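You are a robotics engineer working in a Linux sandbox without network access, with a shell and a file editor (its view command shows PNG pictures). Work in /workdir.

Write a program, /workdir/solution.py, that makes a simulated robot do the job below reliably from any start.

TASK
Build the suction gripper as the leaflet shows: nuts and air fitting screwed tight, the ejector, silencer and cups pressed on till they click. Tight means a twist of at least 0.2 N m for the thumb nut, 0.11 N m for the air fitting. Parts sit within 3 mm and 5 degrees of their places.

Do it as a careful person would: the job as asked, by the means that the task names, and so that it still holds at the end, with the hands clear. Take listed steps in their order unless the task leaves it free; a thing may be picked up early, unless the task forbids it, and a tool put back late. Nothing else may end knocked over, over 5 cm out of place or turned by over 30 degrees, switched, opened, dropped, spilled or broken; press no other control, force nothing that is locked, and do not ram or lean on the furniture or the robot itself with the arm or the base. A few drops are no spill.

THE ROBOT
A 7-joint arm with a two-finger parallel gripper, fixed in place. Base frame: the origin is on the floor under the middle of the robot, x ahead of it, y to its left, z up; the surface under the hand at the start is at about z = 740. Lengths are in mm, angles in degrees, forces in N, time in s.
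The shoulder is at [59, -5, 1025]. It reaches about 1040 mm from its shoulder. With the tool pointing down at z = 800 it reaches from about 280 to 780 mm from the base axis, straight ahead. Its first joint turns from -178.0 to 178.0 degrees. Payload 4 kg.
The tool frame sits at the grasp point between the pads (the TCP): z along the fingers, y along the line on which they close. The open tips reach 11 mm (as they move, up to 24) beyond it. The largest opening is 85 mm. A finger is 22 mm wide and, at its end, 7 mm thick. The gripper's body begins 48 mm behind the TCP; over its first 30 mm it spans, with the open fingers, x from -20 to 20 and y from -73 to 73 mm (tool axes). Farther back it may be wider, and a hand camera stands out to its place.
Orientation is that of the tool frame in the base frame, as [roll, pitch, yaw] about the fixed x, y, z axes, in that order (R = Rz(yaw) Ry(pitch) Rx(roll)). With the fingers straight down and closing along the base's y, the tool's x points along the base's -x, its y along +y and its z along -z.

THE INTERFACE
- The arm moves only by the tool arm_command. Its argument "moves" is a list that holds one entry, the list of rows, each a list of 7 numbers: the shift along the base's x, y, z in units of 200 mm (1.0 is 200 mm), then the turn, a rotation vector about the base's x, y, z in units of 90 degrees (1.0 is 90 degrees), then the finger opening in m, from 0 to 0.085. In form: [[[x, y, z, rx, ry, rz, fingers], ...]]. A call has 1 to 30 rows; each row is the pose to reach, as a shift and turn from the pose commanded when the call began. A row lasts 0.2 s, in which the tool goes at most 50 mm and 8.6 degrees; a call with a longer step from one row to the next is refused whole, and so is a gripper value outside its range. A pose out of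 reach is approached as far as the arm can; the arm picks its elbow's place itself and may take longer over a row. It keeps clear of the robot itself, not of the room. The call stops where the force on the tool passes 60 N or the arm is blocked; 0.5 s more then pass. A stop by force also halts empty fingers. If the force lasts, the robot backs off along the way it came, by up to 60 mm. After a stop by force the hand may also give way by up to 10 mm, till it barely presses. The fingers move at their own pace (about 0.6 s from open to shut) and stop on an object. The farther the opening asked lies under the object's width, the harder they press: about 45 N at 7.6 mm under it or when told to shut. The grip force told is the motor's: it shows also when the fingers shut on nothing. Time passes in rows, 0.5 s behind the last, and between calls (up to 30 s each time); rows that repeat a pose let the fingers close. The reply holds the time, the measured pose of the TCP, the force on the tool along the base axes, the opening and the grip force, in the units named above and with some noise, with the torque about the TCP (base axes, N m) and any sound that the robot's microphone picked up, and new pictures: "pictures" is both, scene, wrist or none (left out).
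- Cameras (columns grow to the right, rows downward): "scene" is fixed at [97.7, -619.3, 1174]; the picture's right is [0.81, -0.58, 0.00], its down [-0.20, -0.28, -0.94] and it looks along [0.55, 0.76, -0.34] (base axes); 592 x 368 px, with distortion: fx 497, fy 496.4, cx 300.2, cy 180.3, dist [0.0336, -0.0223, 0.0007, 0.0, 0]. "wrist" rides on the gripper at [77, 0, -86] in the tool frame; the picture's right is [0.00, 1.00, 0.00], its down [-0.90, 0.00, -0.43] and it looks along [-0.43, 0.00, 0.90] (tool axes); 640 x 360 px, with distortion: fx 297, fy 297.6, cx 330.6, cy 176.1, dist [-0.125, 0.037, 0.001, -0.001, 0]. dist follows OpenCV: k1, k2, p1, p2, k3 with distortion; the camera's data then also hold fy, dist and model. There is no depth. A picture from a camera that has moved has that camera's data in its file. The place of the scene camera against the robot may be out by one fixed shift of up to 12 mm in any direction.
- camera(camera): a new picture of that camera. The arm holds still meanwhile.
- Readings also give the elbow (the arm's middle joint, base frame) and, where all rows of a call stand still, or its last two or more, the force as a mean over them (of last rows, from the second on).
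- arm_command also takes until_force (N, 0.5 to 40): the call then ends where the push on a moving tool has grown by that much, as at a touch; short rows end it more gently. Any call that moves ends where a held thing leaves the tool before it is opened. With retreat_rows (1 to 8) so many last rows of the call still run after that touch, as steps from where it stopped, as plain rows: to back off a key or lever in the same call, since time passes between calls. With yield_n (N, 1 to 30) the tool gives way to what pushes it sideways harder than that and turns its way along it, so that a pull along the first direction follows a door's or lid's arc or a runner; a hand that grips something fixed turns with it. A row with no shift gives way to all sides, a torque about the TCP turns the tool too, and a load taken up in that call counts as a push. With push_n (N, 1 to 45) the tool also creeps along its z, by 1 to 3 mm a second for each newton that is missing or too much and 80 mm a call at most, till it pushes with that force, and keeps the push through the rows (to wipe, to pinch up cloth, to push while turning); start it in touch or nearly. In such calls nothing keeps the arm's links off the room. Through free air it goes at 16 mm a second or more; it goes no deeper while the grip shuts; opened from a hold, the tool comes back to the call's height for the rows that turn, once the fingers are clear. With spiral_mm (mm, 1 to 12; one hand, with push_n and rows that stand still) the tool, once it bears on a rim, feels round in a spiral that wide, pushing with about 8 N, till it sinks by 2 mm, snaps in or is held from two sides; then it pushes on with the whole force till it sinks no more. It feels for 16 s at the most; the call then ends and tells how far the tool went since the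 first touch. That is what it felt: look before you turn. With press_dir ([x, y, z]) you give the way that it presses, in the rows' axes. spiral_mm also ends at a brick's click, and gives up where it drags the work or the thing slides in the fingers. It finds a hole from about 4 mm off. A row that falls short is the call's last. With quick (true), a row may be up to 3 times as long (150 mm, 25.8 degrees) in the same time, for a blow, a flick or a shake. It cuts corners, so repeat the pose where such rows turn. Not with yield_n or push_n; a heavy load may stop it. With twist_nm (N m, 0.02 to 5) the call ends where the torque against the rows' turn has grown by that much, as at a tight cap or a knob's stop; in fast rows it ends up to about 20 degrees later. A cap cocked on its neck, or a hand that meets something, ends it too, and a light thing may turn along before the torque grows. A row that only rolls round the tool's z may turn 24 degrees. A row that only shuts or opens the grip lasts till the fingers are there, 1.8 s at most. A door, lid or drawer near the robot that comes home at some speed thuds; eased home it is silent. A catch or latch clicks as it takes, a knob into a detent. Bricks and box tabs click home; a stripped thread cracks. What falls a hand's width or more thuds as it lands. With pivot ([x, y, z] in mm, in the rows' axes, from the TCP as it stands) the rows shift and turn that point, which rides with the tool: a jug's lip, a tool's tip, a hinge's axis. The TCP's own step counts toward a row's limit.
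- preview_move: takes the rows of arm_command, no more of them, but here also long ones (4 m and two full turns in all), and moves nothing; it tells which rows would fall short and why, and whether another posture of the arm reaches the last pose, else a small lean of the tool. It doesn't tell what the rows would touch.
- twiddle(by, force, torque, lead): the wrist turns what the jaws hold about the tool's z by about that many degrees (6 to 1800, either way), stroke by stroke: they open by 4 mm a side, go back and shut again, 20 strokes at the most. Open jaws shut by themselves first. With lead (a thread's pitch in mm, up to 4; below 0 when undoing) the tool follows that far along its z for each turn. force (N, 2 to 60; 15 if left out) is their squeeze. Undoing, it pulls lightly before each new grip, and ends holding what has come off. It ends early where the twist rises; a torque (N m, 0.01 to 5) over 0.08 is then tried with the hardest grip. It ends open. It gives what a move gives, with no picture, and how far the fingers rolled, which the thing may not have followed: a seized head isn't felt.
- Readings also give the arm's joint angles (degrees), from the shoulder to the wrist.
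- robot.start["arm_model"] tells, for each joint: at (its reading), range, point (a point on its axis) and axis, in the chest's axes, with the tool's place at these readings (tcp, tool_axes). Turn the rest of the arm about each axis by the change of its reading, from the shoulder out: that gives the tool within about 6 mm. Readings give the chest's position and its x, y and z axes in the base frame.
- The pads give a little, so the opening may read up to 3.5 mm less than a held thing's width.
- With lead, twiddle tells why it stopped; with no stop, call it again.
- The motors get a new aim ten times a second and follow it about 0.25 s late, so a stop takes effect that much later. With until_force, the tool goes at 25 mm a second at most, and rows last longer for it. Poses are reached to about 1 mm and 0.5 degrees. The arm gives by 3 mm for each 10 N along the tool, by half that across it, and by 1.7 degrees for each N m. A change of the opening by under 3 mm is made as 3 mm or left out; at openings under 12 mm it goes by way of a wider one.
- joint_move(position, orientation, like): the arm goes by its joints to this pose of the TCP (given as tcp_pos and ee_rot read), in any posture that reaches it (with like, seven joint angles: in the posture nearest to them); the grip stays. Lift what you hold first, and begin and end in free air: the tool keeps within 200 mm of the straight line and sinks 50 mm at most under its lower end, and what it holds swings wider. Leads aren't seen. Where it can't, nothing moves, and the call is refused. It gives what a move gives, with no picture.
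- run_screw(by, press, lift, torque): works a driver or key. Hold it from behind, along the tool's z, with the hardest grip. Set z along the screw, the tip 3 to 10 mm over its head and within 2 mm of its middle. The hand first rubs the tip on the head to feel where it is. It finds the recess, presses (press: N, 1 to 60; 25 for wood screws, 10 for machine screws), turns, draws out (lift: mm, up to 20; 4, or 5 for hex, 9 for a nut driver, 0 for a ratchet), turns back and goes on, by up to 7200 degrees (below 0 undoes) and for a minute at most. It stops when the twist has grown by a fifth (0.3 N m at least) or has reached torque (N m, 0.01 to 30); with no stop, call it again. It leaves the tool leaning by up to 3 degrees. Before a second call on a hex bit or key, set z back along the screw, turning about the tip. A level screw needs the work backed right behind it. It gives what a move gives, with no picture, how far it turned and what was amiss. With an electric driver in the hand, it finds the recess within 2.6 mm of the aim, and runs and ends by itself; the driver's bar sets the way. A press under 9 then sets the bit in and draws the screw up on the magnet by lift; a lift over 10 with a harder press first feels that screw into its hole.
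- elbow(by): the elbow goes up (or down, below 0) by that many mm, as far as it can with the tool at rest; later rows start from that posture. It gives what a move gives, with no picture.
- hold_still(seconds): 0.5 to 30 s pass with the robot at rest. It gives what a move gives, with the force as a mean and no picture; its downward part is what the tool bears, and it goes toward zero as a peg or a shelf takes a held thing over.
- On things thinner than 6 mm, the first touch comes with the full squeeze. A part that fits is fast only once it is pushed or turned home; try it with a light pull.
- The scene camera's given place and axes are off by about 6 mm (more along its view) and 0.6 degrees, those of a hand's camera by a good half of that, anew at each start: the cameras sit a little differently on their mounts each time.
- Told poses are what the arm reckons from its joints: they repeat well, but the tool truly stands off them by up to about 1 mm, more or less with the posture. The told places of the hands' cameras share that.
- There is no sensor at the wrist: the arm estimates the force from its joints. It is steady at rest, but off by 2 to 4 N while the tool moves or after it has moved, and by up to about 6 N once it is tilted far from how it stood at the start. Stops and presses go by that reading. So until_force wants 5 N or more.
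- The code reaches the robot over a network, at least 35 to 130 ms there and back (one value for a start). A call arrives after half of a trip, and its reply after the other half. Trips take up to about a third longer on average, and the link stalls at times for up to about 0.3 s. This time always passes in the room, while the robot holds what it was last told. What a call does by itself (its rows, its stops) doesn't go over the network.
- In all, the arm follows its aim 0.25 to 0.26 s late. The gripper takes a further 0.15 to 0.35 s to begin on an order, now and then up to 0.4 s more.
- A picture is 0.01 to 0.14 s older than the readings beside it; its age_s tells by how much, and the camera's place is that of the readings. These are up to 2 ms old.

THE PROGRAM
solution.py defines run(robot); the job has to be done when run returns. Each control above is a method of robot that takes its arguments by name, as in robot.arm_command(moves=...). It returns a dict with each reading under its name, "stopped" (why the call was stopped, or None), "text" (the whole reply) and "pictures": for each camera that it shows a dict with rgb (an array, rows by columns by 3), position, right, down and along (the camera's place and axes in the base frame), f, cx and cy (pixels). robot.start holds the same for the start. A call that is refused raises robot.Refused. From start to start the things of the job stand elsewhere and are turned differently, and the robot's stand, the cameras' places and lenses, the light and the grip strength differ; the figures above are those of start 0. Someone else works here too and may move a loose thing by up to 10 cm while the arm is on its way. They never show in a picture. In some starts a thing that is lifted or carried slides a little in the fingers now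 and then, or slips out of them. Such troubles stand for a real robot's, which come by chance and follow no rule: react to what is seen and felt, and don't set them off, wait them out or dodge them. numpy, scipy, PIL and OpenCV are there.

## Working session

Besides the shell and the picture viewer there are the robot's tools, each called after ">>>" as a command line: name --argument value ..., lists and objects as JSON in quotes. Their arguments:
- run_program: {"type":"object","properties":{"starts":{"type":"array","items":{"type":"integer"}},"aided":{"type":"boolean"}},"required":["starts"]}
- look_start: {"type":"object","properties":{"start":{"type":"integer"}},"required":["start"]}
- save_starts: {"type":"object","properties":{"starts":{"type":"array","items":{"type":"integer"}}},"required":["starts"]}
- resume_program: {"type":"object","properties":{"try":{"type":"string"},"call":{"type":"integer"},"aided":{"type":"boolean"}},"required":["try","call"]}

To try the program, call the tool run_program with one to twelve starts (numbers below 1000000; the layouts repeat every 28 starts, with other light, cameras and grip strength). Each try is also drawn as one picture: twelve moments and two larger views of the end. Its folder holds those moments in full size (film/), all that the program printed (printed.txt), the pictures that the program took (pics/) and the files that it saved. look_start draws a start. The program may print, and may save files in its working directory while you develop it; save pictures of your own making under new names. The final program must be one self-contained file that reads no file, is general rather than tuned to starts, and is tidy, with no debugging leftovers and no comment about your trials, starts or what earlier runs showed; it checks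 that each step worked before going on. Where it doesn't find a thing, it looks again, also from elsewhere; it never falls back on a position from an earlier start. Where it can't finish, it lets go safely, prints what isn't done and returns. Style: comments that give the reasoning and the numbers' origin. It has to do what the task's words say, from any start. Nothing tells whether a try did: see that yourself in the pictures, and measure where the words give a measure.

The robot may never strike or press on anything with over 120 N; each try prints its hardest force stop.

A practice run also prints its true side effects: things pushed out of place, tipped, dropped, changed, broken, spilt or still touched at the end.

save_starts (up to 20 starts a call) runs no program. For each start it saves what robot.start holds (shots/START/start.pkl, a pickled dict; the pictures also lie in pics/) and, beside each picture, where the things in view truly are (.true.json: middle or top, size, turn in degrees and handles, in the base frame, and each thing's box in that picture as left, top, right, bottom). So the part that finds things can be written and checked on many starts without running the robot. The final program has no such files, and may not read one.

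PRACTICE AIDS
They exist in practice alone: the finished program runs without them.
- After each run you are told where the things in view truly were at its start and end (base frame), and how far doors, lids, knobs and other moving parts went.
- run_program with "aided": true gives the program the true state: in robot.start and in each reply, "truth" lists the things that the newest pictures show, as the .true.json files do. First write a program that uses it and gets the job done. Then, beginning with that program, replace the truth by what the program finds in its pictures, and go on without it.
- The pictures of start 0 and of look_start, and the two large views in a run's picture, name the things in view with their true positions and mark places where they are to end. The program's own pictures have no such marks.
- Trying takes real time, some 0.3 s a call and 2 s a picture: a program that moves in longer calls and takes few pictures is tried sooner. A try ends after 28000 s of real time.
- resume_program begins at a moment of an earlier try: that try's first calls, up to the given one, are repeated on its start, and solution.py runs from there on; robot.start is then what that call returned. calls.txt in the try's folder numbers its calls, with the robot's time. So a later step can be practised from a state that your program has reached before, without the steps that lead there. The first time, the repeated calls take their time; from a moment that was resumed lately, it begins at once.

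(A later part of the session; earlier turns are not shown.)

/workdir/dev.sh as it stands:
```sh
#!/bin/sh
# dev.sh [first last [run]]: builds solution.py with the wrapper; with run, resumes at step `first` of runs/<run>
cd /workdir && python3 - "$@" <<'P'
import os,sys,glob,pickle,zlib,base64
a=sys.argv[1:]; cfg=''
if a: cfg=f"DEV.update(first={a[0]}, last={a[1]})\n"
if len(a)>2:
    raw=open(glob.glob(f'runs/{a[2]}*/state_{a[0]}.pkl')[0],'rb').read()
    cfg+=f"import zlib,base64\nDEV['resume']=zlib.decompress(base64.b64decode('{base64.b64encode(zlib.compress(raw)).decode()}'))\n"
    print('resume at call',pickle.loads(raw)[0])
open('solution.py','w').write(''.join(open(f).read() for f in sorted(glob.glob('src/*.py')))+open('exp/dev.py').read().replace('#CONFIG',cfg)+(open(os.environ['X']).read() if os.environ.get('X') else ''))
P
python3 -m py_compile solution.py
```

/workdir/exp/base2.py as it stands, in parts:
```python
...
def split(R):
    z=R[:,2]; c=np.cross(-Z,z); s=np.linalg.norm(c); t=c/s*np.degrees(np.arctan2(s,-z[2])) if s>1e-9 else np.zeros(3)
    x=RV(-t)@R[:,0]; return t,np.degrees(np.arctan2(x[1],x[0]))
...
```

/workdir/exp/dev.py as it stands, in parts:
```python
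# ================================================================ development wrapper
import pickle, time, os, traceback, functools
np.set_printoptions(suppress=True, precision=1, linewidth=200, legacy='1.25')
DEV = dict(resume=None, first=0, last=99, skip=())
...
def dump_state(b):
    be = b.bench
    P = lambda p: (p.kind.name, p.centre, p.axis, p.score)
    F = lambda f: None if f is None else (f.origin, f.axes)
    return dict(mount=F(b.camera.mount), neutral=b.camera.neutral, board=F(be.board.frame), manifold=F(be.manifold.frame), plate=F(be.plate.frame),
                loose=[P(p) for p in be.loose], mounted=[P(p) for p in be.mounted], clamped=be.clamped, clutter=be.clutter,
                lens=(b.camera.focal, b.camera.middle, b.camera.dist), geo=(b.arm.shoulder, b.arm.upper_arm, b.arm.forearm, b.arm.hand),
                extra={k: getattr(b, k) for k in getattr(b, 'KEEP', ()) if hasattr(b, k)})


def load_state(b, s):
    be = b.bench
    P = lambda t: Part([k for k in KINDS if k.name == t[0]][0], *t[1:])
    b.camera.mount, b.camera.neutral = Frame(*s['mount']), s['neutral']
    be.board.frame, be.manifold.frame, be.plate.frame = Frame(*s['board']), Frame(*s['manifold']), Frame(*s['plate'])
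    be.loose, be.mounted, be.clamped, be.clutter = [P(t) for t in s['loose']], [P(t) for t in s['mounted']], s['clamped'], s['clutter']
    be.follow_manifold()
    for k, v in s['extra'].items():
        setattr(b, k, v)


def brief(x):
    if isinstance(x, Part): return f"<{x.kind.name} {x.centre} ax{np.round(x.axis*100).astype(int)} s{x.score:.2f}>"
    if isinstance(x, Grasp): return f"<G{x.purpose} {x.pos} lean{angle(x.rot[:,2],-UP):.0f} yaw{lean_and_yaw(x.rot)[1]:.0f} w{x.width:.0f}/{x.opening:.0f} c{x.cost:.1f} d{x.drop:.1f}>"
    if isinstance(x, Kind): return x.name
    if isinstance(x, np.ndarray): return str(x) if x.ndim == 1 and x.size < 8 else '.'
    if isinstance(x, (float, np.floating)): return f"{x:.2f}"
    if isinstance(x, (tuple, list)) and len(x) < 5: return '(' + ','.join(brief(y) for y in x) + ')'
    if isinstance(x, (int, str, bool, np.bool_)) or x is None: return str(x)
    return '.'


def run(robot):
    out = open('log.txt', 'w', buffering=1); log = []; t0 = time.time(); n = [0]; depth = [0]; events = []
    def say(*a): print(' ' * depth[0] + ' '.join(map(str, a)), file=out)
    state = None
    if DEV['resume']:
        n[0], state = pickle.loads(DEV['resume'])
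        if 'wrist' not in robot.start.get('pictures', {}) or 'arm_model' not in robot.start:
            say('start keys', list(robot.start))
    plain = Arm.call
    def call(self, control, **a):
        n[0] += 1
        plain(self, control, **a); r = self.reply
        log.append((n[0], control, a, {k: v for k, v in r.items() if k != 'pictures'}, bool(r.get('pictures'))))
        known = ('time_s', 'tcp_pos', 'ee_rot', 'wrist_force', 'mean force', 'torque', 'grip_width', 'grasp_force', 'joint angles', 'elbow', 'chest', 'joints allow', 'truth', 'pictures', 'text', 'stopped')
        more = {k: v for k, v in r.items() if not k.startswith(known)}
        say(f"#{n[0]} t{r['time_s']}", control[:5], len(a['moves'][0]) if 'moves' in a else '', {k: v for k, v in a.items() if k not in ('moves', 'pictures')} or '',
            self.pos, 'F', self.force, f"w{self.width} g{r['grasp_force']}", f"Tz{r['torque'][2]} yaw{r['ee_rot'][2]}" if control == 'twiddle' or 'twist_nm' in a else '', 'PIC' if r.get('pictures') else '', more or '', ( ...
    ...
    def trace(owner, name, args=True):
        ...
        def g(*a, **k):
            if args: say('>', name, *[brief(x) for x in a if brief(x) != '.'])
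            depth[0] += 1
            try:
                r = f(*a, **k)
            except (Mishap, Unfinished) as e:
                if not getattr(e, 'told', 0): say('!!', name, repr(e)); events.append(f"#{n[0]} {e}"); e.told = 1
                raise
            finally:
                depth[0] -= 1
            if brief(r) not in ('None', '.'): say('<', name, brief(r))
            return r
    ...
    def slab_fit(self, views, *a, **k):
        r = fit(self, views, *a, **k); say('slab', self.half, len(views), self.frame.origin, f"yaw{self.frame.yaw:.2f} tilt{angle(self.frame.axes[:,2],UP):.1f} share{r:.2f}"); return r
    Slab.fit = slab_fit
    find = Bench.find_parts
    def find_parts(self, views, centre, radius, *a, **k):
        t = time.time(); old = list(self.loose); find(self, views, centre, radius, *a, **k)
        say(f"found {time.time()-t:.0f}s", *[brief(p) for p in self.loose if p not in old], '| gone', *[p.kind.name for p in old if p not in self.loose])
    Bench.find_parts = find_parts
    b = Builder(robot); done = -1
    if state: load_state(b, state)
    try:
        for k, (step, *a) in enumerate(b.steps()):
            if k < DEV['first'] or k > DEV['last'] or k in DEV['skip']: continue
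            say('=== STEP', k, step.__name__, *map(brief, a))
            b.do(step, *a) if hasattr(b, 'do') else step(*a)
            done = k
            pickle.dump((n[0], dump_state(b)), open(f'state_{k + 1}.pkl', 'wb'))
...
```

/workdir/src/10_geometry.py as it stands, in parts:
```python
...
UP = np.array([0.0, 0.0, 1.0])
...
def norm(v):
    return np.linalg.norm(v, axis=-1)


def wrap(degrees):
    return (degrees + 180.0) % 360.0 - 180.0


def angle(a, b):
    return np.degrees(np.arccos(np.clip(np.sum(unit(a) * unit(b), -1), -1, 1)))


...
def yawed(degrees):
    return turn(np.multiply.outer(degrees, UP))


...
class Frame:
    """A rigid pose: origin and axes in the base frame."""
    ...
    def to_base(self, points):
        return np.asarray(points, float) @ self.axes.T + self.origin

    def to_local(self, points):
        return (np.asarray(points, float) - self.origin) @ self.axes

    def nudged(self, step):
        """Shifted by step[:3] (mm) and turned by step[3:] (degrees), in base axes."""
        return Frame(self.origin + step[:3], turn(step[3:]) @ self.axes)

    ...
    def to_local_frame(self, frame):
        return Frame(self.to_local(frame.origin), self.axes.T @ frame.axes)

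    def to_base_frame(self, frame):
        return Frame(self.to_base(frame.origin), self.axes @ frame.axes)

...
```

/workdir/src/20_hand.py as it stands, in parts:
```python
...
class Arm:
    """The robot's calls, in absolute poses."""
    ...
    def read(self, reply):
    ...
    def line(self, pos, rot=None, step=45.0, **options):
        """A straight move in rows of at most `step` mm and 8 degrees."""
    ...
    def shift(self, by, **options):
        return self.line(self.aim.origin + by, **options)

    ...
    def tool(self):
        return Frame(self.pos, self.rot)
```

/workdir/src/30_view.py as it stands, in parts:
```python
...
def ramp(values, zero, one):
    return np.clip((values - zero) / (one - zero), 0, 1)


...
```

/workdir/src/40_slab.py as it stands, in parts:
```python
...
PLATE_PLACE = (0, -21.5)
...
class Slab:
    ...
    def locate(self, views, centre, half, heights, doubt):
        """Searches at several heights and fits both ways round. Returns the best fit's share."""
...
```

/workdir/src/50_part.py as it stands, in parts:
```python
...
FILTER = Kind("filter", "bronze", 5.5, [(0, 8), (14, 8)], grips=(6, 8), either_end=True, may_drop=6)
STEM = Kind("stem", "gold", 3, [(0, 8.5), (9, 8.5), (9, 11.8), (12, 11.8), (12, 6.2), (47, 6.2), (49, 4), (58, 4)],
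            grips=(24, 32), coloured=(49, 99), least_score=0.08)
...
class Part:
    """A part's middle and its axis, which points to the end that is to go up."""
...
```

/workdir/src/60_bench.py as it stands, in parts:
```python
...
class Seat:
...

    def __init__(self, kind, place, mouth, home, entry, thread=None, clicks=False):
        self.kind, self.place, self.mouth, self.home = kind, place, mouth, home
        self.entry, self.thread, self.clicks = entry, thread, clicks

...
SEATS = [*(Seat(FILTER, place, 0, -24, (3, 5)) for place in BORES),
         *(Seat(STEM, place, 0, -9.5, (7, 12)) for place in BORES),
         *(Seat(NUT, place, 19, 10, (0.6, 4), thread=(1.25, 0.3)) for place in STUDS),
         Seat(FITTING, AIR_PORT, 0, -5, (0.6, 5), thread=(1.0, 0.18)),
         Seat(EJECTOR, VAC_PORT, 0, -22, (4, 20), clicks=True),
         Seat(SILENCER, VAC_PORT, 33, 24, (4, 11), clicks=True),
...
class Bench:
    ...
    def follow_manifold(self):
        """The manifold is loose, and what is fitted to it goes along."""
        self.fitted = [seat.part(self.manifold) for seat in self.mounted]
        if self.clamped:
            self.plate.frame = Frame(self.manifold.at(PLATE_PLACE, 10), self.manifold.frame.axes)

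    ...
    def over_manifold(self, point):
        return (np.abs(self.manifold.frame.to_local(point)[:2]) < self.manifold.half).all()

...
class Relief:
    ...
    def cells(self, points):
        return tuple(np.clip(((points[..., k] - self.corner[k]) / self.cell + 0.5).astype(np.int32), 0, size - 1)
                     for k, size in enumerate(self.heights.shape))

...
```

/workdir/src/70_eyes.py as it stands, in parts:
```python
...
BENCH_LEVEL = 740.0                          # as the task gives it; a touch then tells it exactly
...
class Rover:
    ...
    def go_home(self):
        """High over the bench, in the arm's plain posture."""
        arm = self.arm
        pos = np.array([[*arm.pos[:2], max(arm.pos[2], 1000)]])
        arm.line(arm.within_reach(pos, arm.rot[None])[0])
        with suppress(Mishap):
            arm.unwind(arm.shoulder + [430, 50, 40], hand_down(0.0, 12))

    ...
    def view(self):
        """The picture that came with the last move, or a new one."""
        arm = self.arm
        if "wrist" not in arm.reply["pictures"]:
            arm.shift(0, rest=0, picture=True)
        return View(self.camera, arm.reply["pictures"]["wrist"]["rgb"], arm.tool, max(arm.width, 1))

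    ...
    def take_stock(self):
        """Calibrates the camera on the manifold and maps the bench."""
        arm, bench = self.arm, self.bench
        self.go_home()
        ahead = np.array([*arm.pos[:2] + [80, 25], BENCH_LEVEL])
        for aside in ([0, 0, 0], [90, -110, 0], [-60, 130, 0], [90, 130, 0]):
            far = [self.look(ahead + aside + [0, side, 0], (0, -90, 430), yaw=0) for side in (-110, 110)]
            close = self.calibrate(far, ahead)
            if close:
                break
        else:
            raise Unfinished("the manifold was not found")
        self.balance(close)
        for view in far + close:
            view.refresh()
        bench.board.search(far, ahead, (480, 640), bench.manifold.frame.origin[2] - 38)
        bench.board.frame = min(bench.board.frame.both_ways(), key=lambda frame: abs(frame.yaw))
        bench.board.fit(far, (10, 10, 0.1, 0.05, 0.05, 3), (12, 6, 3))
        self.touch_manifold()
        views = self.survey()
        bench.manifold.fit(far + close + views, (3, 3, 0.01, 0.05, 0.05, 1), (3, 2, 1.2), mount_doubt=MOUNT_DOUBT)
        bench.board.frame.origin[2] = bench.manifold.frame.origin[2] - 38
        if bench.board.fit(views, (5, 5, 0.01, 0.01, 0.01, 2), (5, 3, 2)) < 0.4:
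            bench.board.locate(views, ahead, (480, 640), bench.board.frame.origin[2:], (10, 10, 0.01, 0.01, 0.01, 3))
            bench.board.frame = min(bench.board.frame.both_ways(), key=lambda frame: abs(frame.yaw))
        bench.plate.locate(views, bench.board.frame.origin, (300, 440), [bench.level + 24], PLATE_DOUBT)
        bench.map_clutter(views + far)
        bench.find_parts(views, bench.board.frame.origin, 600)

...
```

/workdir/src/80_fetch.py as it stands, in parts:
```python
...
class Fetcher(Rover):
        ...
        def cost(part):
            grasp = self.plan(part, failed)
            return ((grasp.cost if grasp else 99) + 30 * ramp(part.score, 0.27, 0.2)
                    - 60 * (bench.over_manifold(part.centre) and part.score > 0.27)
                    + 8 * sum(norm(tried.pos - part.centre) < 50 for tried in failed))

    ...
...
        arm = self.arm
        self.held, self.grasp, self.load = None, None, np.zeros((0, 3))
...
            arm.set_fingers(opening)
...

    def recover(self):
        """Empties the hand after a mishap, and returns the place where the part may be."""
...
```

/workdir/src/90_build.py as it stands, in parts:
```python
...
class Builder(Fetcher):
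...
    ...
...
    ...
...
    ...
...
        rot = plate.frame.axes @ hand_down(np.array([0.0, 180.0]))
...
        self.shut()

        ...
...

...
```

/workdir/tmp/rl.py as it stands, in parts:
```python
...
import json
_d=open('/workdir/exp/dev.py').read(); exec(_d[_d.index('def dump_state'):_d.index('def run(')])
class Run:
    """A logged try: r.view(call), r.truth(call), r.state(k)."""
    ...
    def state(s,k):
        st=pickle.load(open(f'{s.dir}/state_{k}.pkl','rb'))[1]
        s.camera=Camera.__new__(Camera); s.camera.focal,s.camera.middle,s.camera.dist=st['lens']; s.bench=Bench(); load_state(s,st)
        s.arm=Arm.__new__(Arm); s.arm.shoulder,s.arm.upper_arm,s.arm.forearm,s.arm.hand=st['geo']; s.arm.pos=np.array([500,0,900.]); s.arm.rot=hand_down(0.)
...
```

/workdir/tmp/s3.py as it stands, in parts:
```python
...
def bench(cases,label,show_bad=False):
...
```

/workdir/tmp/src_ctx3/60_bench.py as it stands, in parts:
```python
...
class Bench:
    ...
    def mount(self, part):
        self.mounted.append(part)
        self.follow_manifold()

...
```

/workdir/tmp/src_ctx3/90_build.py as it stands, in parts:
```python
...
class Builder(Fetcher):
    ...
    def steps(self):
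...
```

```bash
        self.squash = squash
        self.arm.set_fingers(0)
        self.check_grip()

    def check_grip(self):
        """The pads give a little and a cup a lot; the sizes are known to 2 mm."""
        if not -2.5 - self.squash < self.arm.width - self.grasp.width < 2:
            raise Mishap("the fingers do not hold what they should")

    def take(self, part, grasp):
        arm = self.arm
        self.approach(grasp, ways_in(grasp.rot))
        held = part.to_local(arm.tool)
        self.shut(part.kind.squash)
        self.bench.loose.remove(part)
        held.centre[1], held.axis = 0, unit(held.axis * [1, 0, 1])         # the pads centre it
        held.centre[2] += tip_reach(arm.width) - tip_reach(grasp.width)   # and carry it along
        if not self.bench.over_manifold(part.centre):
            arm.shift(12 * UP, step=6)
        elif not arm.shift(12 * UP, step=1.5, until_force=7):
            raise Mishap("the part sits fast")
        self.held, self.load = held, held.surface(4)
        self.check_grip()

    def carry(self, pos, rot, **options):
        self.go(pos, rot, **options)
        self.check_grip()

    def put_down(self, doubt=0.0):
        """Stands or lays the held part on a free spot; it may hang lower than reckoned by `doubt`.
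        Returns where it is."""
        arm, held, grasp = self.arm, self.held, self.grasp
        goal = plan_put_down(arm, self.bench, held, grasp)
        self.go(goal.pos + (10 + doubt) * UP, goal.rot, rest=2)
        arm.line(goal.pos - (0 if grasp.drop else 4) * UP, goal.rot, step=1.5, rest=2, until_force=6)
        if arm.width < 3:
            raise Mishap("the part has slipped out")
        part = held.to_base(arm.tool)
        self.release(goal.opening)
        self.bench.loose.append(part)
        return part.centre

    def release(self, opening, rise=30, **options):
        arm = self.arm
        self.held, self.grasp, self.load = None, None, np.zeros((0, 3))
        if opening != arm.opening:
            arm.set_fingers(opening)
        arm.shift(rise * ways_in(arm.rot), step=15, **options)

    def recover(self):
        """Empties the hand after a mishap, and returns the place where the part may be."""
        arm = self.arm
        if self.held is not None and arm.width > 3:
            self.load = np.vstack([self.load, self.load - 20 * arm.rot[2]])
            with suppress(Mishap):
                arm.shift(25 * UP, step=5)
                return self.put_down(20)
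        place = np.array([*arm.pos[:2], self.bench.level + 20])
        self.release(arm.opening or max(self.grasp.opening if self.grasp else 0, arm.width + 8))
        return place
P
cat > src/90_build.py <<'P'


# ---------------------------------------------------------------- building the gripper

# Where to try next when a part bears on the rim of its seat, in the tool's x and y. The pads
# centre a part along y, so most of the doubt is along x.
TAPS = [(0, 0), (0.9, 0), (-0.9, 0), (0, 0.9), (0, -0.9), (1.8, 0), (-1.8, 0), (1, 1), (-1, -1), (1, -1), (-1, 1)]

HANDLE = 12.0        # the width of the plate's handle


class Builder(Fetcher):
    """Works through the leaflet. After any mishap it empties the hand, looks the work over and goes
    on with the first step that is not done."""

    def __init__(self, robot):
        super().__init__(robot)
        self.troubled = self.checked = False
        self.pulls = 0

    def next_step(self):
        bench = self.bench
        if bench.clutter is None:
            return self.take_stock,
        if self.troubled:
            return self.clear_up,
        seat = next((seat for seat in SEATS if seat not in bench.mounted), None)
        if seat is None:
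            return None if self.checked else (self.audit,)
        if seat.kind not in (FILTER, STEM):
            if not bench.clamped:
                return self.fit_plate,
            if self.pulls < 3 and self.stretch(bench.manifold.frame, SEATS) > 0.98:
                return self.draw_near,
        return self.fit, seat

    def build(self):
        for _ in range(70):                  # a job without mishaps takes 20 steps
            step = self.next_step()
            if step is None:
                return
            self.checked = False
            try:
                step[0](*step[1:])
            except Mishap as mishap:
                print(f"Mishap: {mishap}")
                self.troubled = self.bench.clutter is not None
        raise Unfinished("there were too many mishaps")

    def clear_up(self):
        place = self.recover()
        self.audit()
        self.inspect(place, 330)
        self.troubled = False

    def audit(self):
        """Looks the work over from three sides and corrects the record of what is fitted."""
        bench = self.bench
        for distance in (250, 340, 420):
            views = self.look_round(bench.manifold.at((0, 0), 15), distance)
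            if bench.find_manifold(views) or bench.search_manifold(views):
                break
        else:
            raise Unfinished("the manifold is no longer found")
        bench.find_parts(views, bench.manifold.frame.origin, 0.5 * distance)
        for index, seat in reversed(list(enumerate(SEATS))):
            if any(later.place == seat.place and later in bench.mounted for later in SEATS[index + 1:]):
                continue                     # hidden under a later part
            mouth = bench.manifold.at(seat.place, seat.mouth)
            seen = np.nan_to_num([seat.part(bench.manifold).showing(view) for view in views])
            there = seen.max() > 0.15 and all(part.distance(mouth) > 4 for part in bench.loose if part.kind is seat.kind)
            if seat in bench.mounted and not there:
                bench.mounted.remove(seat)
            elif seat.kind is FILTER and seat not in bench.mounted and there and np.median(seen) > 0.15:
                bench.mounted.append(seat)   # it slipped out right over its bore
        bench.follow_manifold()
        self.checked = True

    def stretch(self, manifold, seats):
        """How straight the arm has to be to hold an upright hand over these seats."""
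        places = manifold.to_base([[*seat.place, seat.mouth + 45] for seat in seats])
        return self.arm.posture(places, hand_down(np.zeros(len(places))))[0].max()

    # ------------------------------------------------------------ the small parts

    def fit(self, seat):
        bench = self.bench
        # What is only set into its bore can be set in by a leaning hand, which reaches 80 mm farther.
        far = seat.kind in (FILTER, STEM) and self.stretch(bench.manifold.frame, [seat]) > 0.98
        self.fetch(seat.kind, 15.0 if far else 0.0)
        clicks = self.arm.clicks
        mouth, rot = self.hover(seat)
        self.enter(mouth, rot, seat.entry, seat.kind is not FILTER)
        if seat.thread:
            self.screw(seat, mouth)
        if seat.clicks:
            self.press(seat, mouth, clicks)
        self.release(max(self.grasp.opening, self.arm.opening), 45, rest=2, picture=True)
        bench.mounted.append(seat)
        bench.follow_manifold()
        if not bench.fitted[-1].showing(self.view()) > 0.25:
            self.audit()

    def hover(self, seat):
        """Carries the held part over its seat and looks where that is now. Returns the hand's pose
        at which the part is at the seat's mouth."""
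        arm, bench, foot = self.arm, self.bench, self.held.at(0)
        rot = turns_that_align(self.held.axis, UP, heading(np.arange(0, 360, 15)))
        pos = bench.manifold.at(seat.place, max(seat.home, seat.mouth - 22 * (seat.kind is not FILTER) - 4)) - rot @ foot
        room = Room(arm, bench, pos[0])
        cost = np.minimum(room.cost(pos, rot, self.grasp.width, self.grasp.opening), 99 + np.minimum(room.reach_cost(pos, rot), 99))
        rot = rot[np.argmin(cost + 0.004 * norm(turn_vector(rot @ arm.rot.T)))]
        self.carry(bench.manifold.at(seat.place, seat.mouth + 10) - rot @ foot, rot, rest=3, picture=True)
        if not bench.find_manifold([self.view()], [arm.tool.to_base(self.load)]):
            raise Mishap("the manifold is not where it was")
        return bench.manifold.at(seat.place, seat.mouth) - rot @ foot, rot

    def enter(self, mouth, rot, entry, bottoms=True):
        """Lowers what is held at one spot after another round a pose, until it gets as deep under
        it as `entry` says. Unless it `bottoms` there, it has to get there without a touch."""
        arm = self.arm
        for tap in TAPS:
            aim = mouth + rot @ [*tap, 0] * [1, 1, 0]
            arm.line([*aim[:2], arm.aim.origin[2]], rot)
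            free = arm.line(aim - (entry[1] + 2 if bottoms else entry[1] - 0.5) * UP, rot, step=1.3, rest=2, until_force=6)
            self.check_grip()
            depth = mouth[2] - arm.pos[2]
            if arm.fell_short or depth < -4 or (bottoms and (free or depth > entry[1])):
                break
            if depth > entry[0]:
                return
            arm.line([*arm.aim.origin[:2], max(mouth[2], arm.pos[2]) + 3], step=6)
        raise Mishap("the part does not find its seat")

    def screw(self, seat, mouth):
        """Turns the part until the twist rises. It is home only if that takes about the turns that
        the thread is long. The hand drifts during the strokes, so it is set back between calls."""
        arm = self.arm
        pitch, torque = seat.thread
        start, turned, stalls = arm.aim.origin, 0.0, 0
        needed = 360 * (seat.mouth - seat.home - 2) / pitch
        self.held, self.load = None, np.zeros((0, 3))
        while turned < 1.5 * needed + 900 and stalls < 3:
            arm.call("twiddle", by=750, torque=torque, lead=pitch)
            arm.opening, reason = arm.width, arm.stopped or ""
            turned += arm.reply.get("fingers rolled", 0)
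            if "torque asked" in reason and turned > 0.7 * needed:
                return
            stalls += bool(reason) or arm.reply.get("fingers rolled", 0) < 30
            arm.line([*start[:2], max(start[2] - pitch * turned / 360, mouth[2] - seat.mouth + seat.home)])
        if "torque asked" in reason:         # cocked on its thread: take it off again
            arm.call("twiddle", by=-min(turned + 360, 1800), lead=-pitch)
            arm.opening = 0.0
        raise Mishap("the thread does not take")

    def press(self, seat, mouth, clicks):
        """Pushes ever harder until the part clicks. Beyond 34 N it would slide in the fingers."""
        arm = self.arm
        for force in (14, 18, 22, 26, 30, 34):
            if arm.clicks == clicks:
                arm.shift(0, rest=10, push_n=force)
                self.check_grip()
        arm.shift(0, rest=6, push_n=2)
        home = abs(mouth[2] - arm.pos[2] - (seat.mouth - seat.home)) < 3
        if arm.clicks == clicks and (arm.shift(4 * UP, step=0.7, rest=2, until_force=6) or not home):
            raise Mishap("the part does not click")

    # ------------------------------------------------------------ the plate

    def find_plate(self):
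        bench, plate = self.bench, self.bench.plate
        heights = bench.level + np.array([20, 60, 100])       # on the board, on the manifold, on the stems
        for search in ["nearby", *SEARCHES, None]:
            views = [self.look(plate.frame.origin, np.array(way) * 200) for way in ((-0.38, -0.24, 1), (0.38, -0.24, 1))]
            before = plate.frame
            if plate.fit(views, (5, 5, 5, 10, 10, 5), (7, 5, 3, 2, 1.2)) > 0.6:
                return
            plate.frame = before
            if search == "nearby":
                plate.locate(self.look_round(before.origin, 380), before.origin, (240, 240), heights, PLATE_DOUBT)
            elif search:
                plate.locate(self.survey(*search), bench.board.frame.origin, (360, 480), heights, PLATE_DOUBT)
        raise Unfinished("the plate was not found")

    def grip_handle(self):
        arm, plate = self.arm, self.bench.plate
        rot = plate.frame.axes @ hand_down(np.array([0.0, 180.0]))
        pos = plate.at((0, 0), 4 + tip_reach(HANDLE))
        cost = Room(arm, self.bench, pos, leave_out=(plate,)).reach_cost(np.array([pos, pos]), rot)
        self.approach(Grasp(pos, rot[cost.argmin()], HANDLE, HANDLE + 14, 0), plate.frame.axes[:, 2])
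        self.shut()

    def fit_plate(self):
        arm, bench, plate = self.arm, self.bench, self.bench.plate
        self.find_plate()
        self.grip_handle()
        taken_at, held = arm.aim, arm.tool.to_local_frame(plate.frame)
        faces = np.vstack([level_grid((0, 0), plate.half, 4, height).reshape(-1, 3) for height in (0, -6)])
        self.load, plate.frame = held.to_base(faces), Frame(np.zeros(3), np.eye(3))      # off the map
        try:
            arm.shift(15 * UP, step=6)
            self.lay_plate(held)
        except Mishap:
            if arm.width > 3:                # still in the hand: back to where it lay
                with suppress(Mishap):
                    arm.line([*arm.aim.origin[:2], max(arm.pos[2], bench.manifold.frame.origin[2] + 100)], step=5)
                    self.go(taken_at.origin + 25 * UP, taken_at.axes)
                    arm.line(taken_at.origin, step=2.5, until_force=7)
            plate.frame = Frame([*arm.pos[:2], bench.level + 24], arm.rot @ held.axes)
            raise
        bench.clamped = True
        bench.follow_manifold()
        self.release(HANDLE + 12, 60)

    def lay_plate(self, held):
        """Brings the plate over the stems' tips, looks at it and the manifold in one picture, and
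        lowers it until it lies on the stems' flanges."""
        arm, bench = self.arm, self.bench
        manifold, in_hand = bench.manifold, new_plate()

        def hand_poses(height):
            axes = np.array([way.axes for way in manifold.frame.both_ways()]) @ held.axes.T
            return manifold.at(PLATE_PLACE, height) - axes @ held.origin, axes

        pos, rot = hand_poses(64)
        way = Room(arm, bench, pos[0]).reach_cost(pos, rot).argmin()
        self.carry(pos[way], rot[way], rest=3, picture=True)
        view = self.view()
        in_hand.frame = arm.tool.to_base_frame(held)
        if in_hand.fit([view], (3, 3, 0.3, 1, 1, 2)) < 0.45 or not bench.find_manifold([view], in_hand.bodies()):
            raise Mishap("the plate or the manifold is not where it should be")
        # One picture tells the plate's place and yaw in the hand well, but not its tilt.
        level = yawed(wrap(2 * (in_hand.frame.yaw - manifold.frame.yaw)) / 2) @ arm.rot @ held.axes
        held = arm.tool.to_local_frame(Frame(in_hand.frame.origin, yawed(wrap(2 * (in_hand.frame.yaw - bearing(level[:, 0]))) / 2) @ level))
        pos, rot = hand_poses(10)
        self.enter(pos[way] + 47 * UP, rot[way], (45, 50))

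    def draw_near(self):
        """Screwing and pressing need an upright hand. Where that does not reach all seats, the manifold
        is drawn nearer by the plate's handle, as little as will do and where there is room."""
        arm, bench = self.arm, self.bench
        self.pulls += 1
        before = bench.manifold.frame
        relief = Relief(bench, before.origin, (260, 260), 2, bench.loose, [bench.board])
        space = 2 * cv2.distanceTransform((np.abs(relief.heights - bench.level - 10) < 1.5).astype(np.uint8), cv2.DIST_L2, 5)
        base = level_grid((0, 0), bench.manifold.half + 1, 8, 0).reshape(-1, 3)

        def cost(step):
            crowded = sum(np.sum(ramp(space[relief.cells(before.nudged(share * step).to_base(base))], 20, 0) ** 2) for share in (0.6, 1))
            return norm(step) / 10 + 0.5 * crowded + 30 * ramp(self.stretch(before.nudged(step), SEATS), 0.955, 1.1) * 10

        after = before.nudged(min((np.array([x, y, 0, 0, 0, yaw]) for x in range(-112, 1, 7) for y in range(-49, 50, 7)
                                   for yaw in range(-24, 25, 12)), key=cost))
        self.grip_handle()
        hand = before.to_local_frame(arm.aim)
        goal = after.to_base_frame(hand)
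        arm.line(goal.origin, goal.axes, step=2.5, rest=2, until_force=25)
        bench.manifold.frame = Frame([*(arm.pos - arm.rot @ hand.axes.T @ hand.origin)[:2], before.origin[2]],
                                     yawed(bearing((arm.rot @ hand.axes.T)[:, 0])))
        bench.follow_manifold()
        self.release(HANDLE + 12, 60)
        self.audit()


def run(robot):
    builder = Builder(robot)
    try:
        builder.build()
        print("The suction gripper is built.")
    except Unfinished as trouble:
        bench = builder.bench
        left = [seat.kind.name for seat in SEATS if seat not in bench.mounted] + ["plate"] * (not bench.clamped)
        print(f"Not finished, as {trouble}. Not fitted: {', '.join(left)}.")
    finally:
        if builder.grasp:
            builder.recover()
        builder.go_home()
P
./build.sh
```

```text
1782 solution.py
```

```bash
cd /workdir && python3 - <<'P'
def sub(f,a,b,n=1):
    s=open(f).read(); assert a in s,(f,a); open(f,'w').write(s.replace(a,b,n))
B='src/90_build.py'
s=open(B).read()
a=s.index("        level = yawed(wrap(2 *"); b=s.index("        pos, rot = hand_poses(10)")
s=s[:a]+"        held = arm.tool.to_local_frame(Frame(in_hand.frame.origin, yawed(in_hand.frame.yaw)))\n"+s[b:]
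a=s.index("        def cost(step):"); b=s.index("        bench.follow_manifold()\n        self.release(HANDLE + 12, 60)\n        self.audit()")
s=s[:a]+'''        def cost(step):
            gaps = np.hstack([space[relief.cells(before.nudged(share * step).to_base(base))] for share in (0.6, 1)])
            stretch = self.stretch(before.nudged(step), SEATS)
            return (norm(step) / 10 + 15 * ramp(gaps.min(), 12, 0) + 0.3 * np.sum(ramp(gaps, 25, 0) ** 2)
                    + 6 * ramp(stretch, 0.955, 0.978) + 400 * ramp(stretch, 0.978, 1.1))

        after = before.nudged(min((np.array([x, y, 0, 0, 0, yaw]) for x in range(-112, 1, 7) for y in range(-49, 50, 7)
                                   for yaw in range(-24, 25, 12)), key=cost))
        self.grip_handle()
        goal, held = after.to_base_frame(before.to_local_frame(arm.aim)), arm.tool.to_local_frame(before)
        arm.line(goal.origin, goal.axes, step=2.5, rest=2, until_force=25)
        after = arm.tool.to_base_frame(held)
        bench.manifold.frame = Frame([*after.origin[:2], before.origin[2]], yawed(after.yaw))
'''+s[b:]
open(B,'w').write(s)
sub(B,'max(seat.home, seat.mouth - 22 * (seat.kind is not FILTER) - 4))','seat.home if seat.bottoms else seat.mouth - seat.entry[1])')
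sub(B,'seat.entry, seat.kind is not FILTER)','seat.entry, seat.bottoms)')
sub('src/60_bench.py','thread=None, clicks=False):','thread=None, clicks=False, bottoms=True):')
sub('src/60_bench.py','self.entry, self.thread, self.clicks = entry, thread, clicks','self.entry, self.thread, self.clicks, self.bottoms = entry, thread, clicks, bottoms')
sub('src/60_bench.py','(3, 5))','(3, 5), bottoms=False)')
sub(B,'''        place = self.recover()
        self.audit()
''','''        bench = self.bench
        place = self.recover()
        if self.plate_lost:
            self.find_plate()
            home = bench.manifold.frame.to_local(bench.plate.frame.origin) - [*PLATE_PLACE, 10]
            bench.clamped = norm(home) < 2.5 and angle(bench.plate.frame.axes[:, 2], UP) < 1.5
            self.plate_lost = False
        self.audit()
''')
sub(B,'self.troubled = self.checked = False','self.troubled = self.checked = self.plate_lost = False')
sub(B,'''            plate.frame = Frame([*arm.pos[:2], bench.level + 24], arm.rot @ held.axes)
''','''            plate.frame, self.plate_lost = arm.tool.to_base_frame(held), True
''')
sub(B,'''            if any(later.place == seat.place and later in bench.mounted for later in SEATS[index + 1:]):
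                continue                     # hidden under a later part
''','''            if (any(later.place == seat.place and later in bench.mounted for later in SEATS[index + 1:])
                    or seat.kind in (FILTER, STEM) and bench.over_manifold(bench.plate.frame.origin)):
                continue                     # hidden under a later part or the plate
''')
sub(B,'''        if builder.grasp:
            builder.recover()
        builder.go_home()
''','''        with suppress(Mishap):
            if builder.grasp:
                builder.recover()
            builder.go_home()
''')
sub('src/80_fetch.py','''        if self.held is not None and arm.width > 3:
''','''        arm.shift(0, rest=3)                 # fingers that have lost their part take a moment to meet
        if self.held is not None and arm.width > 3:
''')
sub('src/70_eyes.py','if "wrist" not in arm.reply["pictures"]:','if not arm.reply.get("pictures"):')
sub('src/70_eyes.py','''        ahead = np.array([*arm.pos[:2] + [80, 25], BENCH_LEVEL])
''','''        ahead = np.array([arm.shoulder[0] + 510, arm.shoulder[1] + 75, BENCH_LEVEL])
''')
# ---- dev wrapper
D='exp/dev.py'
sub(D,"mounted=[P(p) for p in be.mounted]","seats=[SEATS.index(p) for p in be.mounted]")
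sub(D,"[P(t) for t in s['mounted']]","[SEATS[k] for k in s.get('seats', [])]")
sub(D,"    if isinstance(x, Kind): return x.name\n","    if isinstance(x, Kind): return x.name\n    if isinstance(x, Seat): return f'{x.kind.name} {x.place}'\n")
s=open(D).read()
a=s.index("    state = None"); b=s.index("    plain = Arm.call")
s=s[:a]+'''    state = None
    if DEV['resume']:
        n[0], state = pickle.loads(DEV['resume'])
        robot.start.setdefault('arm_model', state['model']); robot.start['pictures'] = dict(wrist=state['picture'])
    start = robot.start
'''+s[b:]
a=s.index("    b = Builder(robot)")
s=s[:a]+'''    plain_next, plain_init, steps, B = Builder.next_step, Builder.__init__, [DEV['first']], []
    def init(self, robot):
        plain_init(self, robot); B.append(self)
        if state:
            load_state(self, state); self.arm.shoulder, self.arm.upper_arm, self.arm.forearm, self.arm.hand = state['geo']
    def next_step(self):
        step = plain_next(self)
        if self.bench.clutter is not None and not self.troubled:
            pickle.dump((n[0], dict(dump_state(self), model=start['arm_model'], picture={k: v for k, v in start['pictures']['wrist'].items() if k != 'rgb'})), open(f'state_{steps[0]}.pkl', 'wb'))
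        if step is None or len(self.bench.mounted) >= DEV['last']: return None
        say('=== STEP', steps[0], step[0].__name__, *map(brief, step[1:])); steps[0] += 1
        return step
    Builder.__init__, Builder.next_step = init, next_step
    showing = Part.showing
    def shown(self, view):
        r = showing(self, view); out.write(f' [{self.kind.name[:4]} {r:.2f}]'); return r
    Part.showing = shown
    globals()['print'] = lambda *a: (say('PRINT', *a), a[0].startswith('Mishap') or builtins.print(*a))
    try:
        real_run(robot)
    except Exception as e:
        say(traceback.format_exc()); builtins.print('CRASH', repr(e)[:200])
    finally:
        pickle.dump(log, open('log.pkl', 'wb'))
        builtins.print(f"seats {len(B[0].bench.mounted)} real {time.time()-t0:.0f}", '; '.join(events)[:300])


TRACED = ['inspect', 'choose', 'fetch', 'take', 'put_down', 'hover', 'enter', 'recover', 'survey', 'audit', 'screw', 'press', 'lay_plate', 'grip_handle', 'find_plate', 'in_the_way', 'calibrate']
'''
s=s.replace("import pickle,","real_run = run\nimport builtins, pickle,").replace('''events.append(f"#{n[0]} {e}")''','''events.append(f"#{n[0]} {str(e)[-22:]}")''').replace("def say(*a): print(","def say(*a): builtins.print(")
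open(D,'w').write(s)
P
./dev.sh && cat > tmp/c1.py <<'P'
from rl import *
for d in sorted(glob.glob('/workdir/runs/01[23]_*')):
    r=Run(d.split('/')[-1]); c=sorted(r.F); true=r.bench.manifold.frame; m=r.bench.manifold
    r.camera.mount=Frame(r.camera.mount.origin+[5,-5,3],r.camera.mount.axes); V=[r.view(n) for n in c[:5]]; out=[]; t=time.time()
    for v in V:
        s=m.locate([v],true.origin+[8,5,0],(150,150),[788],(10,10,10,1,1,5)); out.append(f"{s:.2f}/{wrap(m.frame.yaw-true.yaw):.0f}/{norm(m.frame.origin-true.origin):.0f}")
    print(d[-10:],*out,f"{time.time()-t:.0f}s")
P
cd tmp && python3 c1.py
```

```text
12_start11 0.89/-0/8 0.81/-0/8 0.71/0/8 0.79/0/8 0.85/-0/8 3s
12_start15 0.85/0/9 0.87/0/8 0.80/0/8 0.79/0/8 0.77/0/8 3s
12_start17 0.91/0/8 0.89/0/8 0.82/-0/8 0.84/-0/8 0.84/-0/8 3s
012_start2 0.83/0/8 0.92/-0/8 0.88/0/7 0.70/-0/8 0.85/-0/8 3s
012_start9 0.88/-0/8 0.87/0/9 0.77/-0/8 0.77/0/8 0.77/-0/8 3s
013_start0 0.85/-0/8 0.86/-0/8 0.80/-0/8 0.77/0/8 0.80/0/7 3s
13_start14 0.92/0/8 0.92/-0/8 0.86/0/8 0.77/-0/8 0.88/-0/8 3s
013_start2 0.84/0/8 0.92/-0/7 0.87/0/8 0.76/-0/8 0.85/-0/8 3s
```

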